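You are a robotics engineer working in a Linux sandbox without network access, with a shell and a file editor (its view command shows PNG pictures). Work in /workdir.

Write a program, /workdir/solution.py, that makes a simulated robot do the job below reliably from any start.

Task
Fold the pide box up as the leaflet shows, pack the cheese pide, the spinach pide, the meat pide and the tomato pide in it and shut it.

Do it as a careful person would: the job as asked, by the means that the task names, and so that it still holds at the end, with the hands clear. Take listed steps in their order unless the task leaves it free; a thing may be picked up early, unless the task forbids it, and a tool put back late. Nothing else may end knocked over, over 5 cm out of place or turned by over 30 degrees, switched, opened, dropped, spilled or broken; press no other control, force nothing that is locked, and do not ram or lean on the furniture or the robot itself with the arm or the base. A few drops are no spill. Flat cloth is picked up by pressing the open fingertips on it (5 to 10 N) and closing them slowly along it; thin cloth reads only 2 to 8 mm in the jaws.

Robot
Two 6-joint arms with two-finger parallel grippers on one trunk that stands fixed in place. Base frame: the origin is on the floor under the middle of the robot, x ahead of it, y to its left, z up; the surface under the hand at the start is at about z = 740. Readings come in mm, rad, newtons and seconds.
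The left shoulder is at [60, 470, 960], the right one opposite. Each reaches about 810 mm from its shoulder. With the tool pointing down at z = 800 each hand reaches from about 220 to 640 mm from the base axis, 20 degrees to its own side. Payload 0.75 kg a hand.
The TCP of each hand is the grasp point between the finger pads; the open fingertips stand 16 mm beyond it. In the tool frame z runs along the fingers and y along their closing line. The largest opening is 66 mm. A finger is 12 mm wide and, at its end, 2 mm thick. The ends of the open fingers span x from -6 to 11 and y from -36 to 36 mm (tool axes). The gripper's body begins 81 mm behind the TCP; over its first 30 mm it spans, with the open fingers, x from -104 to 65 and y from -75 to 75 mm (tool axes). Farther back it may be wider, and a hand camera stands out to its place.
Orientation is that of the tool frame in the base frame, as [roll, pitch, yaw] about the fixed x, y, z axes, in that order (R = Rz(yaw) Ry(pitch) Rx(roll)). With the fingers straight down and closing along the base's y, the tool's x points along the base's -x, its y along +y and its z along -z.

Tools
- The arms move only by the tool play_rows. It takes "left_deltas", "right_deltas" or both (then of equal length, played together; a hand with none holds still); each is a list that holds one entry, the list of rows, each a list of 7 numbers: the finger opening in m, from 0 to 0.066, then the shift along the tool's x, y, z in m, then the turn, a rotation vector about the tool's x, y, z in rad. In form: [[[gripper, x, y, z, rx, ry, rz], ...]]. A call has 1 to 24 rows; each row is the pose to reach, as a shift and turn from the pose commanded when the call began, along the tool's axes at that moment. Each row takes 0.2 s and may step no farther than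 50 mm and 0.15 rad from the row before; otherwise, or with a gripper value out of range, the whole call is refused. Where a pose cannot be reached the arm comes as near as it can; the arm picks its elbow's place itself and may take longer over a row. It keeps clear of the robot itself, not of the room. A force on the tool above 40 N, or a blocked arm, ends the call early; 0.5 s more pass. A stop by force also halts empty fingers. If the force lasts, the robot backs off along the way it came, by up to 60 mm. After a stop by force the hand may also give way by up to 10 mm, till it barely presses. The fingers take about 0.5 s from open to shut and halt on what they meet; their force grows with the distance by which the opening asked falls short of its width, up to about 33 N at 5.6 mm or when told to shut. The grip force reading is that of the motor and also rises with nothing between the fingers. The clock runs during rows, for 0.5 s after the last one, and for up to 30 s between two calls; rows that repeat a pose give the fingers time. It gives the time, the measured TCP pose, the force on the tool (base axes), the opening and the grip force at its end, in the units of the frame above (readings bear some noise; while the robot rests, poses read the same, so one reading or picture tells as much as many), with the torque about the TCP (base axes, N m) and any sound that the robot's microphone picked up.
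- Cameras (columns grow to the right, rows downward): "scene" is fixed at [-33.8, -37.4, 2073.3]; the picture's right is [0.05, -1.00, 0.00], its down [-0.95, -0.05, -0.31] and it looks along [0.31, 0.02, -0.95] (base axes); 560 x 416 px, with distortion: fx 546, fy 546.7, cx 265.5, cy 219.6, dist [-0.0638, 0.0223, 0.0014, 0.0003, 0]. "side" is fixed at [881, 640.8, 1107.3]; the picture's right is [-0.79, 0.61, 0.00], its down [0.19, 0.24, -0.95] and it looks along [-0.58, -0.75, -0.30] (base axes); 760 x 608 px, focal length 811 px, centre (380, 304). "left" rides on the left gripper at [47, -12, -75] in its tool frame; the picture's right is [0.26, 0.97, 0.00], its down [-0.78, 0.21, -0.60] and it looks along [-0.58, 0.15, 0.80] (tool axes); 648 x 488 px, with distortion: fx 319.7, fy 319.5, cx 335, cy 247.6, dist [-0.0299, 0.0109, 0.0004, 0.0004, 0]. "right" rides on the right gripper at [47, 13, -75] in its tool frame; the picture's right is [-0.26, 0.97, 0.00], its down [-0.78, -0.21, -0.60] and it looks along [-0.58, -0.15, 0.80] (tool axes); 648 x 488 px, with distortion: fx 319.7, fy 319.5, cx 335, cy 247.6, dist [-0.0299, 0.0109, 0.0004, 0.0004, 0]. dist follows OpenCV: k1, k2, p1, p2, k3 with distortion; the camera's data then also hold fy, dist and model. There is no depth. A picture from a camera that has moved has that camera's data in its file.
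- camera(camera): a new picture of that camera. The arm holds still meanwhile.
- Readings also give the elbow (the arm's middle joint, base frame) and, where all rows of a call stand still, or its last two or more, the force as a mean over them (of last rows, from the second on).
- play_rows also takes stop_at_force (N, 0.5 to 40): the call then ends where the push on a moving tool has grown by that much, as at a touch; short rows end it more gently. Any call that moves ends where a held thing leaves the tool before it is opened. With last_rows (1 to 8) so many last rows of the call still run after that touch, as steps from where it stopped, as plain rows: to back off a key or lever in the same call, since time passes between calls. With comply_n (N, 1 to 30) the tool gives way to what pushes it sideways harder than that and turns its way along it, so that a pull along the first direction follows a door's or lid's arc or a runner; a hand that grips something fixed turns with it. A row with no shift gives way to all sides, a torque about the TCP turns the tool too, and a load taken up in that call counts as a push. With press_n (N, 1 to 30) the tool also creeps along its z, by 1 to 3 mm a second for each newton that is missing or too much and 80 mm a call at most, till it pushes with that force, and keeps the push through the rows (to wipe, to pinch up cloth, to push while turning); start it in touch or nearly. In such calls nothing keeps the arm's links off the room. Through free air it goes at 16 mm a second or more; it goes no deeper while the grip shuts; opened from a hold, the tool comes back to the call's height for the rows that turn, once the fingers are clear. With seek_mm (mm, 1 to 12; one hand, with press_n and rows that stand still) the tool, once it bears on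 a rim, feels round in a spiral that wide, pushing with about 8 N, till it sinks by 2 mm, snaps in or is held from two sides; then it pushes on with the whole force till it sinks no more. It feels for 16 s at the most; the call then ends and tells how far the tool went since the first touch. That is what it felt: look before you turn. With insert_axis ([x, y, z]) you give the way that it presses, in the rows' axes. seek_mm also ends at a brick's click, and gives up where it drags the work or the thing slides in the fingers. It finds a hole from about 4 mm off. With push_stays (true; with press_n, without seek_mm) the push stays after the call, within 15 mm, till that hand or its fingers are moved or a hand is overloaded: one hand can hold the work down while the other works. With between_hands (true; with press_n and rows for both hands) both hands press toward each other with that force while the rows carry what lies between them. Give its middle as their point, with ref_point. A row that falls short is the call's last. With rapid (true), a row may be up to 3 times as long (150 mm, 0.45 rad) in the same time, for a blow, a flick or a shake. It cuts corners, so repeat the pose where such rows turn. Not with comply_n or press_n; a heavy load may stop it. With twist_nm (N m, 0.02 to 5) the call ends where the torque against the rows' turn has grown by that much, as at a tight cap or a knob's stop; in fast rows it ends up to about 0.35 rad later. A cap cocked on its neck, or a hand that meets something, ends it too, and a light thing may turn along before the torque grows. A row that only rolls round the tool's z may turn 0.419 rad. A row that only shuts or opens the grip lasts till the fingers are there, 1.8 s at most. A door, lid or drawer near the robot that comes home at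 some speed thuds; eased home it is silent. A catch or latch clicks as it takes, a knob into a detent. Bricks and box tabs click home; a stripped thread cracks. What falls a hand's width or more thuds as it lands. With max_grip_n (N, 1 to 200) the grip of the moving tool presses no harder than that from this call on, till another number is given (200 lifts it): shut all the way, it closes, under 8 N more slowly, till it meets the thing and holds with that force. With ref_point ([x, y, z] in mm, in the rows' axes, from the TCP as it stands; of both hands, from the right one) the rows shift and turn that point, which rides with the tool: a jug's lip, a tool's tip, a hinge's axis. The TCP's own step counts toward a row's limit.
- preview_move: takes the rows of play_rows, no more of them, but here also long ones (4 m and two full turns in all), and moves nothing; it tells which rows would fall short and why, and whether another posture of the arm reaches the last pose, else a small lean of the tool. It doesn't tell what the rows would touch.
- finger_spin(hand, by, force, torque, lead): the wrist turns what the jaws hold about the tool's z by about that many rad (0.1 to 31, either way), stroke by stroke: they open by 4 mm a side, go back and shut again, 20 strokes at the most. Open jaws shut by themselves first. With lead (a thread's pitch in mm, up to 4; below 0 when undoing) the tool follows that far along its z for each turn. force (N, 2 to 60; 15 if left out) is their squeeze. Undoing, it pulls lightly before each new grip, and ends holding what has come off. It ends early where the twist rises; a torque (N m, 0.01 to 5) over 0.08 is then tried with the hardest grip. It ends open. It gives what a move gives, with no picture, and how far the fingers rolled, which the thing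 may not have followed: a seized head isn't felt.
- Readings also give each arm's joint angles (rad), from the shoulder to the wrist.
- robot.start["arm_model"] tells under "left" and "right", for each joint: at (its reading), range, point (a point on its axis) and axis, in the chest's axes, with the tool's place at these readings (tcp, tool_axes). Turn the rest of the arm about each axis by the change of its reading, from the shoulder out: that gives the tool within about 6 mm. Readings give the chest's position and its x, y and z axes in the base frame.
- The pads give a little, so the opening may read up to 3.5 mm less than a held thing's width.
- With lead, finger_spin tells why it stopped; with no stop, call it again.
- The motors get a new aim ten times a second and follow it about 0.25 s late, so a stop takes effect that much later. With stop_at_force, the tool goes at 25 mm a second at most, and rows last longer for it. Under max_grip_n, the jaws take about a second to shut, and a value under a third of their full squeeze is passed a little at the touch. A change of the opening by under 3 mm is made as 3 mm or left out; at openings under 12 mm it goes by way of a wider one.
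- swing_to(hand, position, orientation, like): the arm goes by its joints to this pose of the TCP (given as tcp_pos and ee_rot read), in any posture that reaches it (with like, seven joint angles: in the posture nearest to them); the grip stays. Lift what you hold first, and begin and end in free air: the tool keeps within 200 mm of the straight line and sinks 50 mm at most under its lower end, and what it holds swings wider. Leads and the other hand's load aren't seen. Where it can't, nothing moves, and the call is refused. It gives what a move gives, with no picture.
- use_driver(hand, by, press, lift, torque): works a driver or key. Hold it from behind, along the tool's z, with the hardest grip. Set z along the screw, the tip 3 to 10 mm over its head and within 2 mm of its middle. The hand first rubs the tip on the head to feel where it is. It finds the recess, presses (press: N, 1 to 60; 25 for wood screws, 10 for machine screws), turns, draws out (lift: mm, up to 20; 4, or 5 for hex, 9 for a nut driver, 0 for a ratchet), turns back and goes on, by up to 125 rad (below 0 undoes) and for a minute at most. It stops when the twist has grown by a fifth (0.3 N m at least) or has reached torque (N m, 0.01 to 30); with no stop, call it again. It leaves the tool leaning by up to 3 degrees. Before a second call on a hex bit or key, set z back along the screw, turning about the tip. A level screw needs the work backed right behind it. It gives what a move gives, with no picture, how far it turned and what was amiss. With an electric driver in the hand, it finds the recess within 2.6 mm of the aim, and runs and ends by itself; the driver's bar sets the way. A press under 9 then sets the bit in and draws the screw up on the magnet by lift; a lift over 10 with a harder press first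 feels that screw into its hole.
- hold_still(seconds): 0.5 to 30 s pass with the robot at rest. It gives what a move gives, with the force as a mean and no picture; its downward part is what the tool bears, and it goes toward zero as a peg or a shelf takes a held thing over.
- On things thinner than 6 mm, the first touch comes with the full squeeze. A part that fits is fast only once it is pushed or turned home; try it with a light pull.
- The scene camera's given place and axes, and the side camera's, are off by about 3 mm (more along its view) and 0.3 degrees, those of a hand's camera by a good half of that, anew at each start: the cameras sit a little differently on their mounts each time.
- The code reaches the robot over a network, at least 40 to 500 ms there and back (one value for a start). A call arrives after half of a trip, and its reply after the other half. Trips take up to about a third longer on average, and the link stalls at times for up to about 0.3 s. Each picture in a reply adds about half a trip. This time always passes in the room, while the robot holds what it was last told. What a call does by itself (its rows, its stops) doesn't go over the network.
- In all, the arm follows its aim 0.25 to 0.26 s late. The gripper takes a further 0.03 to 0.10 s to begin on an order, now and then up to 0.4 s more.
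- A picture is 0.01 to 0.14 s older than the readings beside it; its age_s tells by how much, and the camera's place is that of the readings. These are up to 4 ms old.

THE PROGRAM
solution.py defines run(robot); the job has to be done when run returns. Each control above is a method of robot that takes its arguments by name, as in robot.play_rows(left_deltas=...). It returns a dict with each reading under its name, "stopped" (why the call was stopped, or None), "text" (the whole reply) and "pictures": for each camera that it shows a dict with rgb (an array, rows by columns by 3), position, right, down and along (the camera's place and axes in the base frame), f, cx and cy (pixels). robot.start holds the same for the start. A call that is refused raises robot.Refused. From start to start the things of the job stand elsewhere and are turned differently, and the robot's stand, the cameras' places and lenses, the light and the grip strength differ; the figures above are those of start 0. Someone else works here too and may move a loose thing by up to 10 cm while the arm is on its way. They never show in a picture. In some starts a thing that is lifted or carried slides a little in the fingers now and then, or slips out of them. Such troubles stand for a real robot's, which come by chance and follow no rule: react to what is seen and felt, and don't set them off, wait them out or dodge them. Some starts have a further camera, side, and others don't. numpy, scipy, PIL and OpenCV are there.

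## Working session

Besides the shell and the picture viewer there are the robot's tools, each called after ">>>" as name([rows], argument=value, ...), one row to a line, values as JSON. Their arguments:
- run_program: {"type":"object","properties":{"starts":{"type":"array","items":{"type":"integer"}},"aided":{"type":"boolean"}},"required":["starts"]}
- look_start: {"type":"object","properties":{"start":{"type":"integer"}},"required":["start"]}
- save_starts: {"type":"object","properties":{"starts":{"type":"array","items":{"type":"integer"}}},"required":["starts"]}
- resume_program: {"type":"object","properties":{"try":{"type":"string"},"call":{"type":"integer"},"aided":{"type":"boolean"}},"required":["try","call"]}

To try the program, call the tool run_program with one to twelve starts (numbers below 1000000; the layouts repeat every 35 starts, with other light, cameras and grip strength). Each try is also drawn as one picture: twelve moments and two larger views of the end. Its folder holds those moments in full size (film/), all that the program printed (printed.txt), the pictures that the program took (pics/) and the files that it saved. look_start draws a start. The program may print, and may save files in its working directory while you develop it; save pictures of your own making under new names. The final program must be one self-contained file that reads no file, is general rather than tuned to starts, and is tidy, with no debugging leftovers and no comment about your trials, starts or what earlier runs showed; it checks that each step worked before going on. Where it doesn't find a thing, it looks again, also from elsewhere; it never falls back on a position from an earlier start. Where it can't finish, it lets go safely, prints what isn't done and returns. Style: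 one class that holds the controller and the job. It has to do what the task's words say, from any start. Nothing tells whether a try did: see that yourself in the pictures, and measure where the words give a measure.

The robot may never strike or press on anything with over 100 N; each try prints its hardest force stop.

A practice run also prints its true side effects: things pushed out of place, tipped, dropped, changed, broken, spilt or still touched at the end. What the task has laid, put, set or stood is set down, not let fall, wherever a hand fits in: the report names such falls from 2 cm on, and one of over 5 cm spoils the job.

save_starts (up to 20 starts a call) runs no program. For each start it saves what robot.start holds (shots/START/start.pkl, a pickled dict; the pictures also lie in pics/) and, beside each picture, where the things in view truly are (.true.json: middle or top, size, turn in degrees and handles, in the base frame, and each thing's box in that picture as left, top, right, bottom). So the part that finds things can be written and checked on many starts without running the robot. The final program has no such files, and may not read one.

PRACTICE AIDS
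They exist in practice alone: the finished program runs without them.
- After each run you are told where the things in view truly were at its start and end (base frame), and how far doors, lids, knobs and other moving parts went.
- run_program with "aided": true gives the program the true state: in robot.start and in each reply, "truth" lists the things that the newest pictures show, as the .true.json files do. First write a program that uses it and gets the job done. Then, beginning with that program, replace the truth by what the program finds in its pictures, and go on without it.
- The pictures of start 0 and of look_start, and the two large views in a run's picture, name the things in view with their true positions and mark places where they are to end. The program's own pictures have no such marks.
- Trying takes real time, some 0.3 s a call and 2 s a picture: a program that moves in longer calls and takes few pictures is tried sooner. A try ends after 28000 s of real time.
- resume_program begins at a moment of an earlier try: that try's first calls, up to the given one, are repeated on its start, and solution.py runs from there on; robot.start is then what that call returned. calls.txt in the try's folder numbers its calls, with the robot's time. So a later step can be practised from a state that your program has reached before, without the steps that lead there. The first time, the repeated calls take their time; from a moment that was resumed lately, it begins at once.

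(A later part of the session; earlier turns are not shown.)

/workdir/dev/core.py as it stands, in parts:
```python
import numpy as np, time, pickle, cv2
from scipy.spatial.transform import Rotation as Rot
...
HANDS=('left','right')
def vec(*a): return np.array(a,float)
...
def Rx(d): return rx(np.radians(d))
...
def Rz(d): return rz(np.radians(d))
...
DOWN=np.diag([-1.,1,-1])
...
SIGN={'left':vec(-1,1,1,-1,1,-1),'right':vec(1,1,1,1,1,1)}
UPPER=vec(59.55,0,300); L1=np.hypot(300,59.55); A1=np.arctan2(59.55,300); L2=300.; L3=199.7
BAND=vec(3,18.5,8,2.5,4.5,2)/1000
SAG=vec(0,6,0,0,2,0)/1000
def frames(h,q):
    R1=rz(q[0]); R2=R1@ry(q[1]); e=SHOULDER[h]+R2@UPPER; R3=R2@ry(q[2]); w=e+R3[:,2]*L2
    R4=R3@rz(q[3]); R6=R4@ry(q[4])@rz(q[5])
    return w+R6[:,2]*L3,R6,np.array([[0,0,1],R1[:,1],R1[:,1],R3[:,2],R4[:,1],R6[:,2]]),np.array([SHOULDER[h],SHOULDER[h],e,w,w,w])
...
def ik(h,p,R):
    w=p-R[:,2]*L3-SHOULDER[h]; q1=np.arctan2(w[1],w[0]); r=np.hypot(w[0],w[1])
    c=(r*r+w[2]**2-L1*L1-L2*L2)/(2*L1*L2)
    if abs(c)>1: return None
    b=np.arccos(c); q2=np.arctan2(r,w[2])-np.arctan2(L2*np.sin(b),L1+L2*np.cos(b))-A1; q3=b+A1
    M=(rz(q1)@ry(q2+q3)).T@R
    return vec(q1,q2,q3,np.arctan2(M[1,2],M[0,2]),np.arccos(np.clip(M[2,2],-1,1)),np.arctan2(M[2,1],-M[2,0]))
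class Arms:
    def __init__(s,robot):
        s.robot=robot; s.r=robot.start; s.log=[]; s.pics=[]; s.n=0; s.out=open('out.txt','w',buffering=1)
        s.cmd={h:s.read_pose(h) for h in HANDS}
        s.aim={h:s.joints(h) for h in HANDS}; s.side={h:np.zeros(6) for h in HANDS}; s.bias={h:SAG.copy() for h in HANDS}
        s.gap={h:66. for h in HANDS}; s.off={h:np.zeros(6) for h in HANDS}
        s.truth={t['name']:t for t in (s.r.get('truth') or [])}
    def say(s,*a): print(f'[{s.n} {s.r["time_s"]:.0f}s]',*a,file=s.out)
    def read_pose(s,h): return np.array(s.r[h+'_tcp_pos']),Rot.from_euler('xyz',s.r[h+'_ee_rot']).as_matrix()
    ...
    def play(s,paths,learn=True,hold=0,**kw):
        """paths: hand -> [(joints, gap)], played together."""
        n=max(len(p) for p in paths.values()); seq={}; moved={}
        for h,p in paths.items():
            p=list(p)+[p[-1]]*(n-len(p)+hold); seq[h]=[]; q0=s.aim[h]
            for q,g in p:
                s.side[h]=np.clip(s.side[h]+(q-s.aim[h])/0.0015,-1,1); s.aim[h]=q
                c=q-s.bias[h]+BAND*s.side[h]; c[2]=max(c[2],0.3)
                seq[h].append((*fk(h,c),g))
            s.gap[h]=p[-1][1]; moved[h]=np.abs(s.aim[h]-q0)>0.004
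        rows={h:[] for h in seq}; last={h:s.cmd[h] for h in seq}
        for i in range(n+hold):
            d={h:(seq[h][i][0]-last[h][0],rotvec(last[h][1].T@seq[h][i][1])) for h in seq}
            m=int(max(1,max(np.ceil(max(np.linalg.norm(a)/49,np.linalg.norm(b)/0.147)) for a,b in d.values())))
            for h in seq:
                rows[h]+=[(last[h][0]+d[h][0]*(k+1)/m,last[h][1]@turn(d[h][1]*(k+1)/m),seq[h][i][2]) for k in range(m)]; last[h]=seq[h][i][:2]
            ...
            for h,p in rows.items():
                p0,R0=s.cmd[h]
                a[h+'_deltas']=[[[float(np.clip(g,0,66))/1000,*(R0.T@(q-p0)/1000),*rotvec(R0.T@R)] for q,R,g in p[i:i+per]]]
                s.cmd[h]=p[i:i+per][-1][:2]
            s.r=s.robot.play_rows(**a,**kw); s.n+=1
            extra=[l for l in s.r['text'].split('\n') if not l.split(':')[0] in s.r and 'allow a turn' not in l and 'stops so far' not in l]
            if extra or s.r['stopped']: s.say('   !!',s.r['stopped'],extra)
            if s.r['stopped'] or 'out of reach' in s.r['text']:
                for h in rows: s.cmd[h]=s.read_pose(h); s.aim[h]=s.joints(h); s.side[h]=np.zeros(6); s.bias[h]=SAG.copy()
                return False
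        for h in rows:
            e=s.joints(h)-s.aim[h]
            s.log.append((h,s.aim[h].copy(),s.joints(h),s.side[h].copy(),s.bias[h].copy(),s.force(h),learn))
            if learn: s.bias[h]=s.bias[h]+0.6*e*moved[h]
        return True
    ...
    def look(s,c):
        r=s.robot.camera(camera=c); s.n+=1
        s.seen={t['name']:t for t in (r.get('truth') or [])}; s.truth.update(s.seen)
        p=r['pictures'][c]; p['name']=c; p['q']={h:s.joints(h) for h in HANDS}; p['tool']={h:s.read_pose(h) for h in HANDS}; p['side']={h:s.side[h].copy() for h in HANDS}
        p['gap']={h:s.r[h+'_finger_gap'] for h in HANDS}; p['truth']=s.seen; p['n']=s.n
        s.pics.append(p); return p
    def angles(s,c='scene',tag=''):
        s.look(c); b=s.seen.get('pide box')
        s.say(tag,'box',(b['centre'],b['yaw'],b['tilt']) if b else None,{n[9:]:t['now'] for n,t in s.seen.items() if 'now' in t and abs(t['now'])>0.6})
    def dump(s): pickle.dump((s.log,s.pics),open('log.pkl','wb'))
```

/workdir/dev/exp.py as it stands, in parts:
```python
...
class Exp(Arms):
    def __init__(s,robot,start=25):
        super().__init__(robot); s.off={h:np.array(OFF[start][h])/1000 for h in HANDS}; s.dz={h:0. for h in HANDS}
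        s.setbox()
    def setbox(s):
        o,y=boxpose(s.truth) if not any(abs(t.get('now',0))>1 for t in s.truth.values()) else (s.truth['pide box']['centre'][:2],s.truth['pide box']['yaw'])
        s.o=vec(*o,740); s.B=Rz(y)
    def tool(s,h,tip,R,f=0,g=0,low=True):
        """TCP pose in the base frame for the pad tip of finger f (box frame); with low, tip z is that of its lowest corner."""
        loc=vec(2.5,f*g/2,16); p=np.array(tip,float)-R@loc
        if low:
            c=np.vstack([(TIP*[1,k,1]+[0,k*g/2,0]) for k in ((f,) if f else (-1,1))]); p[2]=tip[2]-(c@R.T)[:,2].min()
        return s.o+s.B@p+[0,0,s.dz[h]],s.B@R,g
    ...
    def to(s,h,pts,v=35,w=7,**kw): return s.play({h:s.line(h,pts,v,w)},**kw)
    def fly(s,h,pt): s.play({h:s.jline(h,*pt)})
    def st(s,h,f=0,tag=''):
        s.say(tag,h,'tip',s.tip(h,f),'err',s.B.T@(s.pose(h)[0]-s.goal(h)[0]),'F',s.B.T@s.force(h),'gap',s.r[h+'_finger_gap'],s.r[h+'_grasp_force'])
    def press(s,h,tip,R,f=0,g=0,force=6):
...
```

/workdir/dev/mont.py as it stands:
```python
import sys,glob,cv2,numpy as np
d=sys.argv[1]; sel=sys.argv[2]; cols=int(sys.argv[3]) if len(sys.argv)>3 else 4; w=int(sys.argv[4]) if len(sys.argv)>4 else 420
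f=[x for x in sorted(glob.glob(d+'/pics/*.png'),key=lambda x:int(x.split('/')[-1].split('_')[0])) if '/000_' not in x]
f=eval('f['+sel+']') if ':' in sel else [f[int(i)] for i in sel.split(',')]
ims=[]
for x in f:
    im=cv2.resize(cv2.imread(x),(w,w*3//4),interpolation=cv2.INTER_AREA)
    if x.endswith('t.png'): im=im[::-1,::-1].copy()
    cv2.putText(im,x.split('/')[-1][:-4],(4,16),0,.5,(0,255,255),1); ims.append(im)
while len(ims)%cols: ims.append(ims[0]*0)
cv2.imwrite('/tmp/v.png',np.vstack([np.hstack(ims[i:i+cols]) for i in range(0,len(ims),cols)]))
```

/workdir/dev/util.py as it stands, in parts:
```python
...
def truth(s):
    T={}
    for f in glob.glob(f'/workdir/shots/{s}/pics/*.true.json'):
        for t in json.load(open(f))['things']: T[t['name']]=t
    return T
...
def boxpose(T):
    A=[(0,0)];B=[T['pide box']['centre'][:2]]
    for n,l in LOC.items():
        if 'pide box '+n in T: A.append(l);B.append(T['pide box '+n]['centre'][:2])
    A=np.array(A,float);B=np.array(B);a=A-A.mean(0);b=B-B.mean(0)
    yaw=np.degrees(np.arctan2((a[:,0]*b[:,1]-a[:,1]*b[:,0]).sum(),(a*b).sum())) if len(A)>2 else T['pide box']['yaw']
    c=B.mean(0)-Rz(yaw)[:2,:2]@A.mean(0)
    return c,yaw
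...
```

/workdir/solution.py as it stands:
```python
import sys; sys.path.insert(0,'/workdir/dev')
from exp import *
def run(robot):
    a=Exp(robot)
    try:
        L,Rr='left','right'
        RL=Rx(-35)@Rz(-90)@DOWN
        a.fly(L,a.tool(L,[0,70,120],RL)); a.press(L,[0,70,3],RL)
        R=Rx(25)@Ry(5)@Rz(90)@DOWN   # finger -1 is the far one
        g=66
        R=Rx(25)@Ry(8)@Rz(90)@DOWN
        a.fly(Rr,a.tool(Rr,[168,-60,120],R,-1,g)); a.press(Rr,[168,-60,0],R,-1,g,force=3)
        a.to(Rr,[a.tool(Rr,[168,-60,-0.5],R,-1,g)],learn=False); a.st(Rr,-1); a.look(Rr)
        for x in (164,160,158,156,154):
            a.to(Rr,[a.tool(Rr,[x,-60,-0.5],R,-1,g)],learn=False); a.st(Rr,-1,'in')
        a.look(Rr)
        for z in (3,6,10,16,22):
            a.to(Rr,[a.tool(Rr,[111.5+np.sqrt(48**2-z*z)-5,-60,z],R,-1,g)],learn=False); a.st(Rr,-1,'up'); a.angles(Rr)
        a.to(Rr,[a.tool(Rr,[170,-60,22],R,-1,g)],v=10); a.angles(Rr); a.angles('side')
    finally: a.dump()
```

```bash
cd /workdir; python3 -c "
import sys; sys.path.insert(0,'dev')
from util import *
for s in range(35):
    T=truth(s); c,y=boxpose(T)
    ps=[(n[0],T[n]['centre'][0],T[n]['centre'][1],round(T[n]['yaw'])) for n in T if n.endswith('pide')]
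    print(s,c.round(),round(y),sorted(ps,key=lambda p:-p[2]))
T=truth(0)
for n in T: 
    if 'box' not in n or 'inside' in n: print(T[n])
"; ls runs/006_start16 runs/006_start16/pics | head -60; cat runs/007_start25/printed.txt | tail -5
```

```text
0 [307. -75.] 21 [('c', 562.0, 227.0, -86), ('s', 565.0, 73.0, -91), ('m', 567.0, -81.0, -87), ('t', 569.0, -235.0, -92)]
1 [287.  98.] 13 [('c', 512.0, 235.0, -86), ('s', 515.0, 81.0, -91), ('m', 517.0, -73.0, -87), ('t', 519.0, -227.0, -92)]
2 [ 367. -123.] 7 [('c', 640.0, 230.0, -88), ('s', 637.0, 76.0, -93), ('m', 634.0, -78.0, -89), ('t', 632.0, -232.0, -94)]
3 [325.  60.] 1 [('c', 545.0, 286.0, -83), ('s', 556.0, 132.0, -88), ('m', 566.0, -21.0, -84), ('t', 576.0, -175.0, -89)]
4 [262. -35.] -2 [('c', 522.0, 203.0, -88), ('s', 518.0, 49.0, -93), ('m', 515.0, -105.0, -89), ('t', 511.0, -259.0, -94)]
5 [292. -11.] -13 [('c', 537.0, 264.0, -87), ('s', 536.0, 110.0, -92), ('m', 535.0, -44.0, -88), ('t', 534.0, -197.0, -93)]
6 [ 383. -133.] 22 [('c', 588.0, 212.0, -83), ('s', 600.0, 58.0, -88), ('m', 612.0, -96.0, -84), ('t', 624.0, -249.0, -89)]
7 [297.  -1.] 11 [('c', 517.0, 278.0, -87), ('s', 517.0, 124.0, -92), ('m', 518.0, -30.0, -88), ('t', 518.0, -184.0, -93)]
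8 [ 324. -119.] 16 [('c', 562.0, 244.0, -85), ('s', 568.0, 90.0, -90), ('m', 575.0, -64.0, -86), ('t', 581.0, -218.0, -91)]
9 [331. -30.] 15 [('c', 574.0, 198.0, -87), ('s', 575.0, 44.0, -92), ('m', 576.0, -110.0, -88), ('t', 577.0, -264.0, -93)]
10 [263. -67.] -14 [('c', 528.0, 271.0, -90), ('s', 521.0, 117.0, -95), ('m', 514.0, -37.0, -91), ('t', 507.0, -191.0, -96)]
11 [301. -54.] 16 [('c', 529.0, 235.0, -87), ('s', 530.0, 81.0, -92), ('m', 530.0, -73.0, -88), ('t', 531.0, -227.0, -93)]
12 [311.  27.] 30 [('c', 548.0, 225.0, -84), ('s', 556.0, 71.0, -89), ('m', 563.0, -83.0, -85), ('t', 571.0, -237.0, -90)]
13 [ 278. -167.] -14 [('c', 522.0, 75.0, -86), ('s', 525.0, -79.0, -91), ('m', 529.0, -233.0, -87), ('t', 533.0, -387.0, -92)]
14 [364. -15.] 22 [('c', 626.0, 228.0, -88), ('s', 625.0, 74.0, -93), ('m', 623.0, -80.0, -89), ('t', 622.0, -234.0, -94)]
15 [ 290. -111.] -4 [('c', 525.0, 196.0, -86), ('s', 527.0, 42.0, -91), ('m', 529.0, -112.0, -87), ('t', 531.0, -266.0, -92)]
16 [366.  52.] 32 [('t', 629.0, 228.0, 88), ('m', 630.0, 74.0, 93), ('s', 632.0, -80.0, 89), ('c', 633.0, -234.0, 94)]
17 [ 343. -158.] -12 [('c', 576.0, 172.0, -88), ('s', 574.0, 18.0, -93), ('m', 573.0, -136.0, -89), ('t', 572.0, -290.0, -94)]
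18 [273.   7.] -14 [('c', 516.0, 233.0, -87), ('s', 517.0, 79.0, -92), ('m', 518.0, -75.0, -88), ('t', 519.0, -229.0, -93)]
19 [299.  39.] 4 [('t', 561.0, 305.0, 87), ('m', 561.0, 151.0, 92), ('s', 561.0, -3.0, 88), ('c', 561.0, -157.0, 93)]
20 [374. -46.] 9 [('c', 589.0, 211.0, -88), ('s', 585.0, 57.0, -93), ('m', 581.0, -97.0, -89), ('t', 577.0, -251.0, -94)]
21 [ 359. -170.] 3 [('c', 610.0, 103.0, -84), ('s', 617.0, -51.0, -89), ('m', 623.0, -205.0, -85), ('t', 630.0, -359.0, -90)]
22 [ 367. -108.] 9 [('c', 545.0, 296.0, -83), ('s', 555.0, 143.0, -88), ('m', 566.0, -11.0, -84), ('t', 576.0, -165.0, -89)]
23 [298. -56.] -13 [('c', 557.0, 206.0, -85), ('s', 563.0, 52.0, -90), ('m', 568.0, -102.0, -86), ('t', 573.0, -256.0, -91)]
24 [287.  69.] 30 [('c', 532.0, 99.0, -92), ('s', 518.0, -54.0, -97), ('m', 504.0, -207.0, -93), ('t', 489.0, -361.0, -98)]
25 [354. -22.] 13 [('t', 584.0, 257.0, 84), ('m', 576.0, 103.0, 89), ('s', 569.0, -50.0, 85), ('c', 562.0, -204.0, 90)]
26 [335.  33.] 6 [('c', 584.0, 247.0, -88), ('s', 583.0, 93.0, -93), ('m', 581.0, -61.0, -89), ('t', 579.0, -215.0, -94)]
27 [317. -50.] 9 [('c', 566.0, 306.0, -85), ('s', 570.0, 152.0, -90), ('m', 574.0, -2.0, -86), ('t', 578.0, -156.0, -91)]
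28 [342. -70.] 5 [('c', 567.0, 263.0, -86), ('s', 568.0, 109.0, -91), ('m', 570.0, -45.0, -87), ('t', 571.0, -199.0, -92)]
29 [402.  -2.] 18 [('c', 594.0, 255.0, -82), ('s', 608.0, 102.0, -87), ('m', 621.0, -52.0, -83), ('t', 635.0, -205.0, -88)]
30 [356. -85.] 2 [('c', 593.0, 227.0, -83), ('s', 605.0, 74.0, -88), ('m', 616.0, -80.0, -84), ('t', 628.0, -234.0, -89)]
31 [305. -13.] -15 [('c', 546.0, 346.0, -83), ('s', 555.0, 192.0, -88), ('m', 565.0, 38.0, -84), ('t', 574.0, -115.0, -89)]
32 [299. 101.] -6 [('c', 587.0, 307.0, -88), ('s', 585.0, 153.0, -93), ('m', 583.0, -1.0, -89), ('t', 580.0, -155.0, -94)]
33 [288. -69.] -5 [('c', 522.0, 158.0, -89), ('s', 518.0, 4.0, -94), ('m', 514.0, -150.0, -90), ('t', 510.0, -304.0, -95)]
34 [346. 113.] -13 [('c', 581.0, 267.0, -90), ('s', 573.0, 113.0, -95), ('m', 565.0, -40.0, -91), ('t', 557.0, -194.0, -96)]
{'name': 'cheese pide', 'centre': [562.0, 227.0, 763.0], 'size': [124.0, 42.0, 22.0], 'yaw': -86.0, 'tilt': 0, 'foot_top_z': [752.0, 774.0], 'box': [334, 253, 420, 283]}
{'name': 'pide box inside', 'top': [306.0, -73.0, 743.0], 'size': [196.0, 136.0], 'yaw': 21.0}
{'name': 'spinach pide', 'centre': [565.0, 73.0, 762.0], 'size': [124.0, 42.0, 21.0], 'yaw': -91.0, 'tilt': 0, 'foot_top_z': [752.0, 773.0], 'box': [220, 232, 313, 265]}
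{'name': 'meat pide', 'centre': [567.0, -81.0, 762.0], 'size': [124.0, 42.0, 21.0], 'yaw': -87.0, 'tilt': 0, 'foot_top_z': [752.0, 773.0]}
{'name': 'tomato pide', 'centre': [569.0, -235.0, 763.0], 'size': [124.0, 42.0, 21.0], 'yaw': -92.0, 'tilt': 0, 'foot_top_z': [752.0, 773.0]}
runs/006_start16:
calls.txt
film
film.png
log.pkl
out.txt
pics
printed.txt
solution.py

runs/006_start16/pics:
000_left.json
000_left.png
000_right.json
000_right.png
000_scene.json
000_scene.png
000_side.json
000_side.png
003_left.json
003_left.png
006_left.json
006_left.png
008_left.json
008_left.png
011_left.json
011_left.png
013_left.json
013_left.png
015_left.json
015_left.png
018_left.json
018_left.png
020_left.json
020_left.png
023_left.json
023_left.png
025_left.json
025_left.png
028_left.json
028_left.png
030_left.json
030_left.png
032_left.json
032_left.png
035_left.json
035_left.png
037_left.json
037_left.png
040_left.json
040_left.png
043_left.json
043_left.png
045_left.json
045_left.png
047_left.json
047_left.png
050_left.json
050_left.png
052_left.json
```

```bash
cd /workdir; cat runs/006_start16/solution.py; cat runs/005_start25/solution.py; python3 - <<'E'
import pickle,sys
sys.path.insert(0,'dev')
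for r in ['005_start25','006_start16','007_start25']:
    import os
    print(os.listdir('runs/'+r))
    d=pickle.load(open(f'runs/{r}/log.pkl','rb'))
    print(type(d),len(d)); 
    x=d[0]; print(len(x), x[0] if not isinstance(x,dict) else x.keys())
E
```

```text
import sys; sys.path.insert(0,'/workdir/dev')
from core import *
from util import boxpose, truth
def run(robot):
    a=Arms(robot); rng=np.random.default_rng(int(abs(robot.start['left_tcp_pos'][0]*10)))
    o,yaw=boxpose(a.truth)
    for h,sg,other in (('left',1,'right'),('right',-1,'left')):
        a.play({other:a.jline(other,[330,-sg*380,1000],DOWN)})
        for k in range(14):
            while True:
                look=vec(*o,743)+Rz(yaw)@vec(rng.uniform(-20,80),rng.uniform(-130,60) if sg<0 else rng.uniform(-60,250),0)
                R=Rx(-sg*rng.uniform(-10,40))@Ry(rng.uniform(-25,25))@Rz(-sg*rng.uniform(-60,160))@DOWN
                d=R@vec(-0.25,0.05*sg,0.97); p=look-d*rng.uniform(200,340)-R@vec(47,-12*sg,-75)
                q=ik(h,p,R)
                if q is not None and q[2]>0.6 and q[4]>0.35 and abs(q[3])<1.5 and abs(q[5])<2.7 and p[2]>850 and 250<p[0]<480: break
            a.play({h:a.line(h,[(a.goal(h)[0]*[1,1,0]+[0,0,max(900,a.goal(h)[0][2])],None,None)])[-1:]} if False else {h:a.jline(h,p,R)}); a.show(h)
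            a.look(h)
            if k%2:
                a.go(h,p+rng.normal(0,8,3),v=8); a.show(h,'small'); a.look(h)
    a.dump()
import sys; sys.path.insert(0,'/workdir/dev')
from kin import *
def run(robot):
    a=Arms(robot); rng=np.random.default_rng(int(abs(robot.start['left_tcp_pos'][0]*10)))
    qc={h:q6(a.r,h) for h in H}
    for k in range(12):
        P={}
        for h,sg in (('left',1),('right',-1)):
            while True:
                p=V(rng.uniform(280,480),sg*rng.uniform(130,260),rng.uniform(830,900))
                R=Rx(-sg*rng.uniform(-5,35))@Ry(rng.uniform(-20,25))@Rz(-sg*rng.uniform(0,90))@DOWN
                q=ik(h,p,R)
                if q is not None and q[2]>0.6 and q[4]>0.35 and abs(q[3])<1.5 and abs(q[5])<2.7: break
            P[h]=a.line(h,[(p,R,66)])
        a.play(P)
        a.look('left' if k%2 else 'right')
        for j in range(4):
            P={}
            for h in H:
                q=ik(h,*a.cmd[h])+rng.normal(0,0.03,6)
                P[h]=a.line(h,[(*fk(h,q),66)],v=10)
            a.play(P)
        a.look('left' if k%2 else 'right')
    pickle.dump(a.log,open('log.pkl','wb'))
['film', 'calls.txt', 'solution.py', 'printed.txt', 'pics', 'log.pkl', 'film.png']
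<class 'list'> 60
2 {'left': (array([338.9337174 , 173.86198074, 850.72263736]), array([[-0.81445724,  0.55513584,  0.16877083],
       [ 0.55551999,  0.83003524, -0.04938669],
       [-0.16750206,  0.05353223, -0.98441727]])), 'right': (array([ 324.64623851, -234.65338653,  863.83409761]), array([[-0.98512736, -0.07380789,  0.15516596],
       [-0.01887084,  0.94405405,  0.32925044],
       [-0.17078633,  0.3214255 , -0.93140629]]))}
['film', 'calls.txt', 'solution.py', 'printed.txt', 'out.txt', 'pics', 'log.pkl', 'film.png']
<class 'tuple'> 2
44 ('right', array([ 0.32175055, -0.22222405,  2.01499783,  0.        ,  1.34881887,
        0.32175055]), array([ 0.323, -0.223,  2.009,  0.01 ,  1.347,  0.318]), array([-1., -1.,  1.,  0., -1., -1.]), array([0.   , 0.006, 0.   , 0.   , 0.002, 0.   ]), array([3.3, 1.8, 1.4]), True)
['film', 'calls.txt', 'solution.py', 'printed.txt', 'out.txt', 'pics', 'log.pkl', 'film.png']
<class 'tuple'> 2
20 ('left', array([-0.8368612 ,  0.34489736,  1.86504895, -0.70699682,  0.51406051,
        0.85923983]), array([-0.838,  0.342,  1.866, -0.7  ,  0.517,  0.85 ]), array([ 1.,  1.,  1., -1., -1.,  1.]), array([0.   , 0.006, 0.   , 0.   , 0.002, 0.   ]), array([-0.1,  0. ,  2.2]), True)
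```

```bash
cd /workdir; cat > /tmp/sv.py <<'E'
import pickle,sys
sys.path.insert(0,'/workdir/dev')
from core import *
np.set_printoptions(precision=2,suppress=True,linewidth=200)
def grav(h,q):
    p,R,ax,pt=frames(h,q); e=pt[2]; w=pt[3]
    cs=[((pt[0]+e)/2*0.4+e*0.6,.8,2),((e+w)/2,.9,4),(w+R[:,2]*80,.9,6)]
    t=np.zeros(6)
    for c,m,n in cs:
        for j in range(n): t[j]+=ax[j]@np.cross(c-pt[j],[0,0,-9.81*m])/1000
    return t
D=[]
for r in ['005_start25','005_start26','005_start30']:
    d=pickle.load(open(f'/workdir/runs/{r}/log.pkl','rb'))
    if r=='005_start25': print(d[1][1] if not isinstance(d[1][1],dict) else list(d[1][1].keys()))
    prev={}
    for cmd,rd in d:
        for h in cmd:
            c=ik(h,*cmd[h]); q=np.array(rd[h+'_joint angles'])[[0,1,3,4,5,6]]*SIGN[h] if h+'_joint angles' in rd else None
            if h in prev: D.append((r,h,c,q,q-prev[h]))
            prev[h]=q
for r in ['006_start25','006_start16','006_start17']:
    d=pickle.load(open(f'/workdir/runs/{r}/log.pkl','rb'))[0]; prev={}
    for h,aim,q,side,bias,F,l in d:
        c=aim-bias+BAND*side
        if h in prev: D.append((r,h,c,q,q-prev[h]))
        prev[h]=q
for j in range(6):
  print('joint',j)
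  for r in sorted(set(x[0] for x in D))+['all']:
    for hh in HANDS if r!='all' else ['all']:
        S=[x for x in D if (r=='all' or (x[0]==r and x[1]==hh)) and abs(x[4][j])>0.012]
        e=np.array([(x[3]-x[2])[j] for x in S])*1000; s=np.array([np.sign(x[4][j]) for x in S]); t=np.array([grav(x[1],x[3])[j] for x in S])
        A=np.c_[np.ones(len(s)),-s,t,-s*abs(t)] if j in(1,2,3,4) else np.c_[np.ones(len(s)),-s]
        w=np.ones(len(s))
        for it in range(10):
            k=np.linalg.lstsq(A*w[:,None],e*w,rcond=None)[0]; res=e-A@k; w=1/np.sqrt(1+(res/1.5)**2)
        if r=='all' or j in (1,2): print('  ',r,hh,len(s),k,'mad',np.median(abs(res)).round(2),'p90',np.percentile(abs(res),90).round(1),'t',t.min().round(1),t.max().round(1))
E
python3 /tmp/sv.py
```

```text
['stopped', 'time_s', 'left_tcp_pos', 'left_ee_rot', 'left_wrist_force', 'left_torque', 'left_finger_gap', 'left_grasp_force', 'left_joint angles', 'left_elbow', 'right_tcp_pos', 'right_ee_rot', 'right_wrist_force', 'right_torque', 'right_finger_gap', 'right_grasp_force', 'right_joint angles', 'right_elbow', "left joints allow a turn about the tool's z of", "right joints allow a turn about the tool's z of", 'chest position', 'chest axes']
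joint 0
   all all 339 [-0.43  2.77] mad 1.31 p90 3.4 t 0.0 0.0
joint 1
   005_start25 left 34 [-10.49   8.31   2.48   1.64] mad 1.45 p90 2.9 t 5.5 9.4
   005_start25 right 29 [-13.56   4.47   2.5    1.97] mad 0.93 p90 3.2 t 4.8 9.1
   005_start26 left 32 [-7.98  0.38  2.07  2.43] mad 1.98 p90 5.6 t 5.2 9.3
   005_start26 right 29 [ 4.66 -0.38  0.41  2.63] mad 1.37 p90 3.9 t 5.4 8.7
   005_start30 left 27 [ 6.51 10.8   1.39  1.17] mad 1.13 p90 4.0 t 5.2 9.8
   005_start30 right 23 [-12.87  17.75   2.69  -0.08] mad 0.99 p90 21.3 t 4.9 8.3
   006_start16 left 17 [ 5.14 11.2   0.34  1.01] mad 1.52 p90 3.8 t 3.1 9.9
   006_start16 right 20 [-28.05  17.84   4.37   0.41] mad 0.99 p90 3.6 t 6.6 9.9
   006_start17 left 18 [-3.29 -1.49  3.63  2.56] mad 2.53 p90 8.9 t 3.5 10.8
   006_start17 right 18 [-8.98  2.13  2.28  2.66] mad 2.19 p90 4.9 t 2.9 9.5
   006_start25 left 19 [-4.42  3.23  1.74  2.11] mad 0.69 p90 3.2 t 3.6 10.1
   006_start25 right 18 [-16.61  12.49   2.94   0.86] mad 1.09 p90 3.3 t 4.6 10.4
   all all 284 [-8.96  6.88  2.17  1.71] mad 2.34 p90 11.0 t 2.9 10.8
joint 2
   005_start25 left 34 [ 1.65 24.53 -0.3  -4.95] mad 1.38 p90 6.0 t 2.8 3.9
   005_start25 right 30 [ 0.69 18.81  0.26 -3.23] mad 2.76 p90 6.0 t 2.6 3.8
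   005_start26 left 37 [ 6.49 15.55 -2.44 -2.23] mad 2.13 p90 6.0 t 2.4 3.8
   005_start26 right 38 [-2.26  9.18  0.48 -0.31] mad 2.19 p90 5.8 t 2.8 3.8
   005_start30 left 36 [ 2.64  7.55  0.97 -0.12] mad 1.94 p90 5.2 t 2.2 3.7
   005_start30 right 37 [ 2.07  9.76 -0.65 -0.82] mad 0.99 p90 3.0 t 2.8 3.6
   006_start16 left 18 [-21.71  11.57   6.13  -0.92] mad 2.02 p90 5.6 t 3.2 4.0
   006_start16 right 18 [-49.23  56.49  13.11 -12.86] mad 3.49 p90 11.1 t 3.4 4.1
   006_start17 left 19 [-37.79 -22.43  10.81   7.36] mad 3.09 p90 7.8 t 3.5 4.2
   006_start17 right 19 [-14.73   7.7    4.34   0.38] mad 1.1 p90 6.4 t 3.2 3.9
   006_start25 left 19 [-2.68 11.17  1.28 -0.96] mad 0.92 p90 7.9 t 3.2 4.2
   006_start25 right 20 [-23.6   27.68   6.47  -4.68] mad 1.05 p90 3.9 t 3.3 4.0
   all all 325 [-5.23  4.45  1.67  0.96] mad 2.52 p90 7.7 t 2.2 4.2
joint 3
   all all 348 [  2.52   2.62 -10.03   2.76] mad 5.4 p90 21.0 t -0.4 0.4
joint 4
   all all 350 [0.92 4.83 3.48 0.79] mad 3.07 p90 7.4 t -0.3 0.4
joint 5
   all all 357 [-2.47  4.38] mad 4.44 p90 13.6 t -0.0 0.0
```

```bash
cd /workdir; python3 - <<'E'
import re
s=open('dev/core.py').read()
s=s.replace("""BAND=vec(3,18.5,8,2.5,4.5,2)/1000
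SAG=vec(0,6,0,0,2,0)/1000
""","""def slack(h,q):
    \"\"\"Sag and half dead band of each joint.\"\"\"
    p,R,ax,pt=frames(h,q); e,w=pt[2],pt[3]
    t=sum(np.cross(c-pt[0],[0,0,-m])@ax[1] for c,m in ((pt[0]*.2+e*.8,.00785),((e+w)/2,.00883),(w+R[:,2]*80,.00883)))
    return vec(0,2.17*t-9,0.5,0,1,0)/1000,vec(2.8,6.9+1.71*abs(t),7.8,2.5,4.7,2.5)/1000
""")
s=s.replace("s.bias={h:SAG.copy() for h in HANDS}","s.bias={h:np.zeros((2,6)) for h in HANDS}")
s=s.replace("c=q-s.bias[h]+BAND*s.side[h]; c[2]=max(c[2],0.3)","sag,band=slack(h,q); up=(1+s.side[h])/2; c=q-sag+band*s.side[h]-up*s.bias[h][1]-(1-up)*s.bias[h][0]; c[2]=max(c[2],0.3)")
s=s.replace("; s.bias[h]=SAG.copy()","")
s=s.replace("if learn: s.bias[h]=s.bias[h]+0.6*e*moved[h]","""if learn and s.aim[h][2]>0.5:
                up=(1+s.side[h])/2; s.bias[h]=np.clip(s.bias[h]+np.array([0.8-0.55*up,0.25+0.55*up])*e*moved[h],-.015,.015)""")
s=s.replace("seq[h]=[]; q0=s.aim[h]","seq[h]=[]; q0=s.aim[h]")
open('dev/core.py','w').write(s)
E
cat > solution.py <<'E'
import sys; sys.path.insert(0,'/workdir/dev')
from exp import *
def run(robot):
    a=Exp(robot)
    try:
        L,Rr='left','right'
        RL=Rx(-35)@Rz(-90)@DOWN
        a.fly(L,a.tool(L,[-40,20,120],RL)); a.press(L,[-40,20,3],RL,force=8)
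        R=Rx(45)@DOWN   # finger -1 is the lower one
        g=40; X=-128
        a.fly(Rr,a.tool(Rr,[X,-160,120],R,-1,g)); a.press(Rr,[X,-160,0],R,-1,g,force=3)
        a.to(Rr,[a.tool(Rr,[X,-160,-0.5],R,-1,g)],learn=False); a.st(Rr,-1); a.look(Rr)
        for y in (-150,-145,-141,-138,-135):
            a.to(Rr,[a.tool(Rr,[X,y,-0.5],R,-1,g)],learn=False); a.st(Rr,-1,'in')
        a.angles(Rr)
        for z in (3,6,10,16):
            a.to(Rr,[a.tool(Rr,[X,-135+z*0.4,z],R,-1,g)],learn=False); a.st(Rr,-1,'up'); a.angles(Rr)
        a.angles('side')
    finally: a.dump()
E
```

```text
(no output)
```

>>> run_program(starts=[25], aided=true)

```text
start 25: the program ran to its end; ended at 29 s after 27 calls; force stops 0; side effects: pide box is still touched; pide box left front ear is still touched; picture: runs/008_start25/film.png
truly, at the start (base frame, mm): pide box middle [354.0, -22.0, 741.0], turned 13.0 degrees; cheese pide middle [562.0, -204.0, 763.0], turned 90.0 degrees; pide box inside top [353.0, -21.0, 743.0], turned 13.0 degrees; spinach pide middle [569.0, -50.0, 762.0], turned 85.0 degrees; meat pide middle [576.0, 103.0, 762.0], turned 89.0 degrees; tomato pide middle [584.0, 257.0, 763.0], turned 84.0 degrees; pide box wall top middle [385.0, -157.0, 741.0], turned to -0.0 degrees (shut 90.0, open 0.0); pide box inner wall middle [392.0, -183.0, 741.0], turned to -0.0 degrees (shut 90.0, open 0.0); pide box front wall middle [379.0, -130.0, 741.0], turned to -0.0 degrees (shut 90.0, open 0.0); pide box left front ear middle [248.0, -163.0, 741.0], turned to -0.0 degrees (shut 90.0, open 0.0); pide box right front ear middle [511.0, -101.0, 741.0], turned to -0.0 degrees (shut 90.0, open 0.0); pide box left side middle [222.0, -53.0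, 741.0], turned to 0.0 degrees (shut 90.0, open 0.0); pide box back wall middle [328.0, 86.0, 741.0], turned to -0.0 degrees (shut 90.0, open 0.0); pide box right side middle [486.0, 9.0, 741.0], turned to 0.0 degrees (shut 90.0, open 0.0); pide box lid middle [304.0, 188.0, 741.0], turned to 0.0 degrees (shut 90.0, open 0.0); pide box right back ear middle [460.0, 116.0, 741.0], turned to 0.0 degrees (shut 90.0, open 0.0)
truly, at the end (base frame, mm): pide box middle [357.0, -26.0, 741.0], turned 10.0 degrees; cheese pide middle [563.0, -204.0, 763.0], turned 90.0 degrees; pide box inside top [356.0, -24.0, 743.0], turned 10.0 degrees; spinach pide middle [570.0, -51.0, 762.0], turned 85.0 degrees; meat pide middle [577.0, 103.0, 762.0], turned 89.0 degrees; tomato pide middle [584.0, 257.0, 763.0], turned 84.0 degrees; pide box left front ear middle [241.0, -159.0, 747.0], turned to 11.6 degrees (shut 90.0, open 0.0); pide box back wall middle [338.0, 83.0, 741.0], turned to 0.0 degrees (shut 90.0, open 0.0); pide box left side middle [223.0, -49.0, 742.0], turned to 0.1 degrees (shut 90.0, open 0.0); pide box wall top middle [379.0, -162.0, 742.0], turned to 0.0 degrees (shut 90.0, open 0.0); pide box front wall middle [375.0, -135.0, 741.0], turned to 0.0 degrees (shut 90.0, open 0.0); pide box inner wall middle [384.0, -189.0, 742.0], turned to 0.0 degrees (shut 90.0, open 0.0); pide box left back ear middle [205.0, 60.0, 742.0], turned to 0.2 degrees (shut 90.0, open 0.0); pide box right side middle [490.0, -3.0, 742.0], turned to 0.0 degrees (shut 90.0, open 0.0); pide box right back ear middle [472.0, 105.0, 742.0], turned to 0.0 degrees (shut 90.0, open 0.0); pide box lid middle [321.0, 187.0, 742.0], turned to -0.0 degrees (shut 90.0, open 0.0)
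truly, parts that move: pide box wall top turns from 90 (shut) to 0 (open) degrees: -0 at the start, -0 to -0 on the way, 0 at the end; pide box inner wall turns from 90 (shut) to 0 (open) degrees: -0 at the start, -0 to -0 on the way, 0 at the end; pide box front wall turns from 90 (shut) to 0 (open) degrees: -0 at the start, -0 to -0 on the way, 0 at the end; pide box left front ear turns from 90 (shut) to 0 (open) degrees: -0 at the start, -0 to 11.6 on the way, 11.6 at the end; pide box right front ear turns from 90 (shut) to 0 (open) degrees: -0 at the start, -0 to -0 on the way, -0 at the end; pide box left side turns from 90 (shut) to 0 (open) degrees: 0 at the start, 0 to 0.1 on the way, 0.1 at the end; pide box back wall turns from 90 (shut) to 0 (open) degrees: -0 at the start, -0 to -0 on the way, 0 at the end; pide box right side turns from 90 (shut) to 0 (open) degrees: 0 at the start, 0 to 0 on the way, 0 at the end
```

```bash
cd /workdir; cat runs/008_start25/out.txt; python3 dev/mont.py runs/008_start25 0,1,3,5,6 3 520
```

```text
[3 7s] press left tip [-39.78  17.76   9.26] err [ 0.14 -2.19  2.18] F [-0.41  5.23  3.3 ] gap 0.0 18.3
[4 8s] press left tip [-39.65  15.4    9.44] err [ 0.28 -4.42  6.3 ] F [-1.64  6.14  6.9 ] gap 0.0 18.6
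[5 9s] press left tip [-39.84  15.19   9.18] err [ 0.1  -4.62  8.03] F [-2.56  8.31  8.9 ] gap 0.0 18.2
[6 10s] press left tip [-39.8   13.76   8.69] err [ 0.14 -5.97  9.5 ] F [-2.43  7.56 11.3 ] gap 0.0 18.3
[6 10s] dz 1.4964290421988835
[9 16s] press right tip [-127.75 -160.54    0.67] err [ 0.3  -0.45 -0.76] F [-2.91 -1.88  3.1 ] gap 40.0 0.1
[10 17s] press right tip [-126.5  -160.09    0.79] err [ 1.47 -0.47  2.99] F [ -8.98 -10.62  20.3 ] gap 38.9 0.0
[10 17s] dz -1.0098699133785658
[11 18s]  right tip [-126.46 -160.09    2.17] err [1.43 0.04 1.25] F [ 1.96  0.05 -3.  ] gap 40.0 0.1
[13 19s] in right tip [-127.08 -151.18    2.02] err [ 0.96 -1.24  1.03] F [-4.74 -9.67 12.2 ] gap 39.8 0.1
[14 20s] in right tip [-126.31 -149.97    2.18] err [ 1.88 -5.11  1.1 ] F [ -6.23 -18.15  22.2 ] gap 39.6 0.0
[15 21s] in right tip [-124.28 -147.06    1.94] err [ 3.86 -6.1   0.94] F [ -5.41 -21.64  26.  ] gap 39.8 0.0
[16 22s] in right tip [-124.26 -143.62    1.22] err [ 3.77 -5.49  0.29] F [ -4.13 -13.61  12.9 ] gap 40.0 0.2
[17 23s] in right tip [-124.12 -141.32    1.61] err [ 3.92 -6.23  0.68] F [ -3.23 -13.72  11.2 ] gap 40.0 0.2
[18 23s]  box ([356.0, -26.0, 741.0], 11.0, 0) {}
[19 24s] up right tip [-124.53 -140.08    2.23] err [ 3.51 -5.52 -1.73] F [ 0.25 -9.41 -4.1 ] gap 41.4 2.7
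[20 24s]  box ([356.0, -26.0, 741.0], 11.0, 0) {}
[21 26s] up right tip [-123.5  -139.73    4.21] err [ 4.42 -6.34 -2.74] F [ 1.91 -8.88 -3.  ] gap 41.4 3.5
[22 26s]  box ([356.0, -26.0, 741.0], 10.0, 0) {'left front ear': 2.0}
[23 27s] up right tip [-124.15 -138.58    7.79] err [ 3.81 -6.7  -3.1 ] F [  1.78 -11.21  -3.4 ] gap 41.6 3.8
[24 27s]  box ([356.0, -26.0, 741.0], 10.0, 0) {'left front ear': 5.0}
[25 28s] up right tip [-124.17 -136.18   14.46] err [ 3.79 -6.8  -2.5 ] F [  1.35 -10.39  -1.2 ] gap 41.4 3.6
[26 28s]  box ([357.0, -26.0, 741.0], 10.0, 0) {'left front ear': 11.3}
[27 28s]  box ([357.0, -26.0, 741.0], 10.0, 0) {'left front ear': 11.5}
```

View /tmp/v.png

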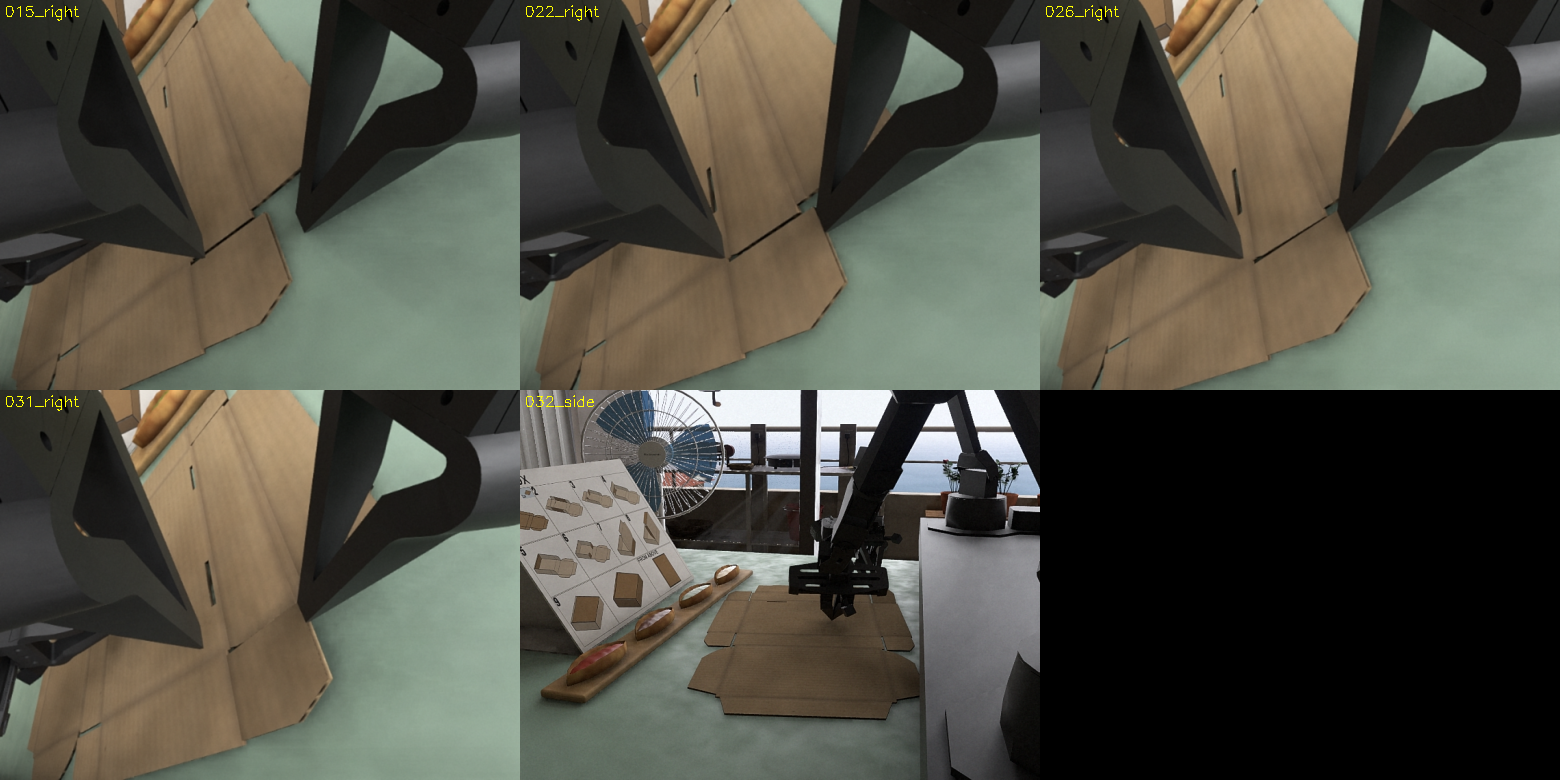

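```bash
cd /workdir; python3 - <<'E'
s=open('dev/core.py').read()
s=s.replace("import numpy as np, time, pickle, cv2","import numpy as np, time, pickle, cv2, copy")
s=s.replace("    def dump(s): pickle.dump((s.log,s.pics),open('log.pkl','wb'))","""    def dump(s):
        s.mark(); pickle.dump((s.log,s.pics),open('log.pkl','wb')); pickle.dump(s.marks,open('marks.pkl','wb'))
    def mark(s,name='end'):
        s.marks[name]=copy.deepcopy({k:v for k,v in s.__dict__.items() if k not in ('robot','log','pics','out','marks','r')}|{'r':{k:v for k,v in s.r.items() if k!='pictures'}}); s.say('MARK',name,s.n)
    def resume(s,run,name='end'):
        s.__dict__.update(pickle.load(open(f'/workdir/runs/{run}/marks.pkl','rb'))[name])""")
s=s.replace("s.robot=robot; s.r=robot.start;","s.robot=robot; s.marks={}; s.r=robot.start;")
s=s.replace("s.cmd={h:s.read_pose(h) for h in HANDS}\n","if 'left_joint angles' not in s.r: return\n        s.cmd={h:s.read_pose(h) for h in HANDS}\n")
open('dev/core.py','w').write(s)
s=open('dev/exp.py').read()
s=s.replace("""    def __init__(s,robot,start=25):
        super().__init__(robot);""","""    def __init__(s,robot,start=25,resume=None):
        super().__init__(robot)
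        if resume: return s.resume(*resume)
       """)
open('dev/exp.py','w').write(s)
E
cat > solution.py <<'E'
import sys; sys.path.insert(0,'/workdir/dev')
from exp import *
def run(robot):
    a=Exp(robot)
    try:
        L,Rr='left','right'
        RL=Rx(-20)@Rz(-90)@DOWN
        a.fly(L,a.tool(L,[-40,60,120],RL,0,10)); a.press(L,[-40,60,3],RL,0,10,force=8)
        a.angles('scene'); a.setbox()
        R=Rx(45)@DOWN   # finger -1 is the lower one
        g=66; X=-135
        T=lambda y,z: a.tool(Rr,[X,y,z],R,-1,g)
        a.fly(Rr,T(-155,120)); a.press(Rr,[X,-155,0],R,-1,g,force=3)
        a.to(Rr,[T(-148,1),T(-139,1)],v=4,learn=False); a.st(Rr,-1)
        a.to(Rr,[T(-139,8),T(-135,20)],v=4,learn=False); a.st(Rr,-1); a.angles(Rr)
        a.to(Rr,[T(-139,20),T(-125,6)],v=4,learn=False); a.st(Rr,-1); a.angles(Rr); a.mark('under')
        def arc(al,r=38):
            c,s=np.cos(np.radians(al)),np.sin(np.radians(al)); return T(-83.1-r*c-1.5*s,1.45+r*s-1.5*c)
        for top in (50,70,90,110,130,160):
            a.to(Rr,[arc(x) for x in range(20,top+1,10)],v=10,learn=False); a.st(Rr,-1,f'top {top}'); a.angles(Rr)
            a.to(Rr,[arc(x) for x in range(top,19,-10)]+[T(-135,6)]+[T(-150,6)]*(top<100),v=10,learn=False); a.st(Rr,-1,'back'); a.angles(Rr)
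            a.to(Rr,[T(-125,6)],v=5,learn=False)
        robot.hold_still(seconds=20); a.n+=1; a.angles(Rr); a.angles('side')
    finally: a.dump()
E
```

```text
(no output)
```

>>> run_program(starts=[25], aided=true)

```text
start 25: the program ran to its end; ended at 92 s after 47 calls; force stops 0; side effects: pide box is still touched; picture: runs/009_start25/film.png
truly, at the start (base frame, mm): pide box middle [354.0, -22.0, 741.0], turned 13.0 degrees; cheese pide middle [562.0, -204.0, 763.0], turned 90.0 degrees; pide box inside top [353.0, -21.0, 743.0], turned 13.0 degrees; spinach pide middle [569.0, -50.0, 762.0], turned 85.0 degrees; meat pide middle [576.0, 103.0, 762.0], turned 89.0 degrees; tomato pide middle [584.0, 257.0, 763.0], turned 84.0 degrees; pide box wall top middle [385.0, -157.0, 741.0], turned to -0.0 degrees (shut 90.0, open 0.0); pide box inner wall middle [392.0, -183.0, 741.0], turned to -0.0 degrees (shut 90.0, open 0.0); pide box front wall middle [379.0, -130.0, 741.0], turned to -0.0 degrees (shut 90.0, open 0.0); pide box left front ear middle [248.0, -163.0, 741.0], turned to -0.0 degrees (shut 90.0, open 0.0); pide box right front ear middle [511.0, -101.0, 741.0], turned to -0.0 degrees (shut 90.0, open 0.0); pide box left side middle [222.0, -53.0, 741.0], turned to 0.0 degrees (shut 90.0, open 0.0); pide box back wall middle [328.0, 86.0, 741.0], turned to -0.0 degrees (shut 90.0, open 0.0); pide box right side middle [486.0, 9.0, 741.0], turned to 0.0 degrees (shut 90.0, open 0.0); pide box lid middle [304.0, 188.0, 741.0], turned to 0.0 degrees (shut 90.0, open 0.0); pide box right back ear middle [460.0, 116.0, 741.0], turned to 0.0 degrees (shut 90.0, open 0.0)
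truly, at the end (base frame, mm): pide box middle [356.0, -28.0, 741.0], turned 13.0 degrees; cheese pide middle [563.0, -205.0, 763.0], turned 90.0 degrees; pide box inside top [356.0, -27.0, 743.0], turned 13.0 degrees; spinach pide middle [570.0, -51.0, 762.0], turned 85.0 degrees; meat pide middle [577.0, 103.0, 762.0], turned 89.0 degrees; tomato pide middle [584.0, 257.0, 763.0], turned 84.0 degrees; pide box left front ear middle [248.0, -168.0, 742.0], turned to -0.0 degrees (shut 90.0, open 0.0); pide box back wall middle [332.0, 80.0, 741.0], turned to 0.1 degrees (shut 90.0, open 0.0); pide box left back ear middle [200.0, 50.0, 742.0], turned to 0.1 degrees (shut 90.0, open 0.0); pide box left side middle [224.0, -58.0, 742.0], turned to 0.1 degrees (shut 90.0, open 0.0); pide box front wall middle [380.0, -137.0, 742.0], turned to -0.0 degrees (shut 90.0, open 0.0); pide box wall top middle [386.0, -163.0, 742.0], turned to -0.0 degrees (shut 90.0, open 0.0); pide box inner wall middle [392.0, -189.0, 742.0], turned to -0.0 degrees (shut 90.0, open 0.0); pide box lid middle [309.0, 183.0, 742.0], turned to -0.0 degrees (shut 90.0, open 0.0); pide box left lid wing middle [185.0, 158.0, 742.0], turned to 0.0 degrees (shut 90.0, open 0.0); pide box right back ear middle [464.0, 109.0, 742.0], turned to 0.1 degrees (shut 90.0, open 0.0)
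truly, parts that move: pide box wall top turns from 90 (shut) to 0 (open) degrees: -0 at the start, -0 to -0 on the way, -0 at the end; pide box inner wall turns from 90 (shut) to 0 (open) degrees: -0 at the start, -0 to -0 on the way, -0 at the end; pide box front wall turns from 90 (shut) to 0 (open) degrees: -0 at the start, -0 to -0 on the way, -0 at the end; pide box left front ear turns from 90 (shut) to 0 (open) degrees: -0 at the start, -0 to -0 on the way, -0 at the end; pide box right front ear turns from 90 (shut) to 0 (open) degrees: -0 at the start, -0 to -0 on the way, -0 at the end; pide box left side turns from 90 (shut) to 0 (open) degrees: 0 at the start, 0 to 0.1 on the way, 0.1 at the end; pide box back wall turns from 90 (shut) to 0 (open) degrees: -0 at the start, -0 to 0.1 on the way, 0.1 at the end; pide box right side turns from 90 (shut) to 0 (open) degrees: 0 at the start, 0 to 0 on the way, 0 at the end
```

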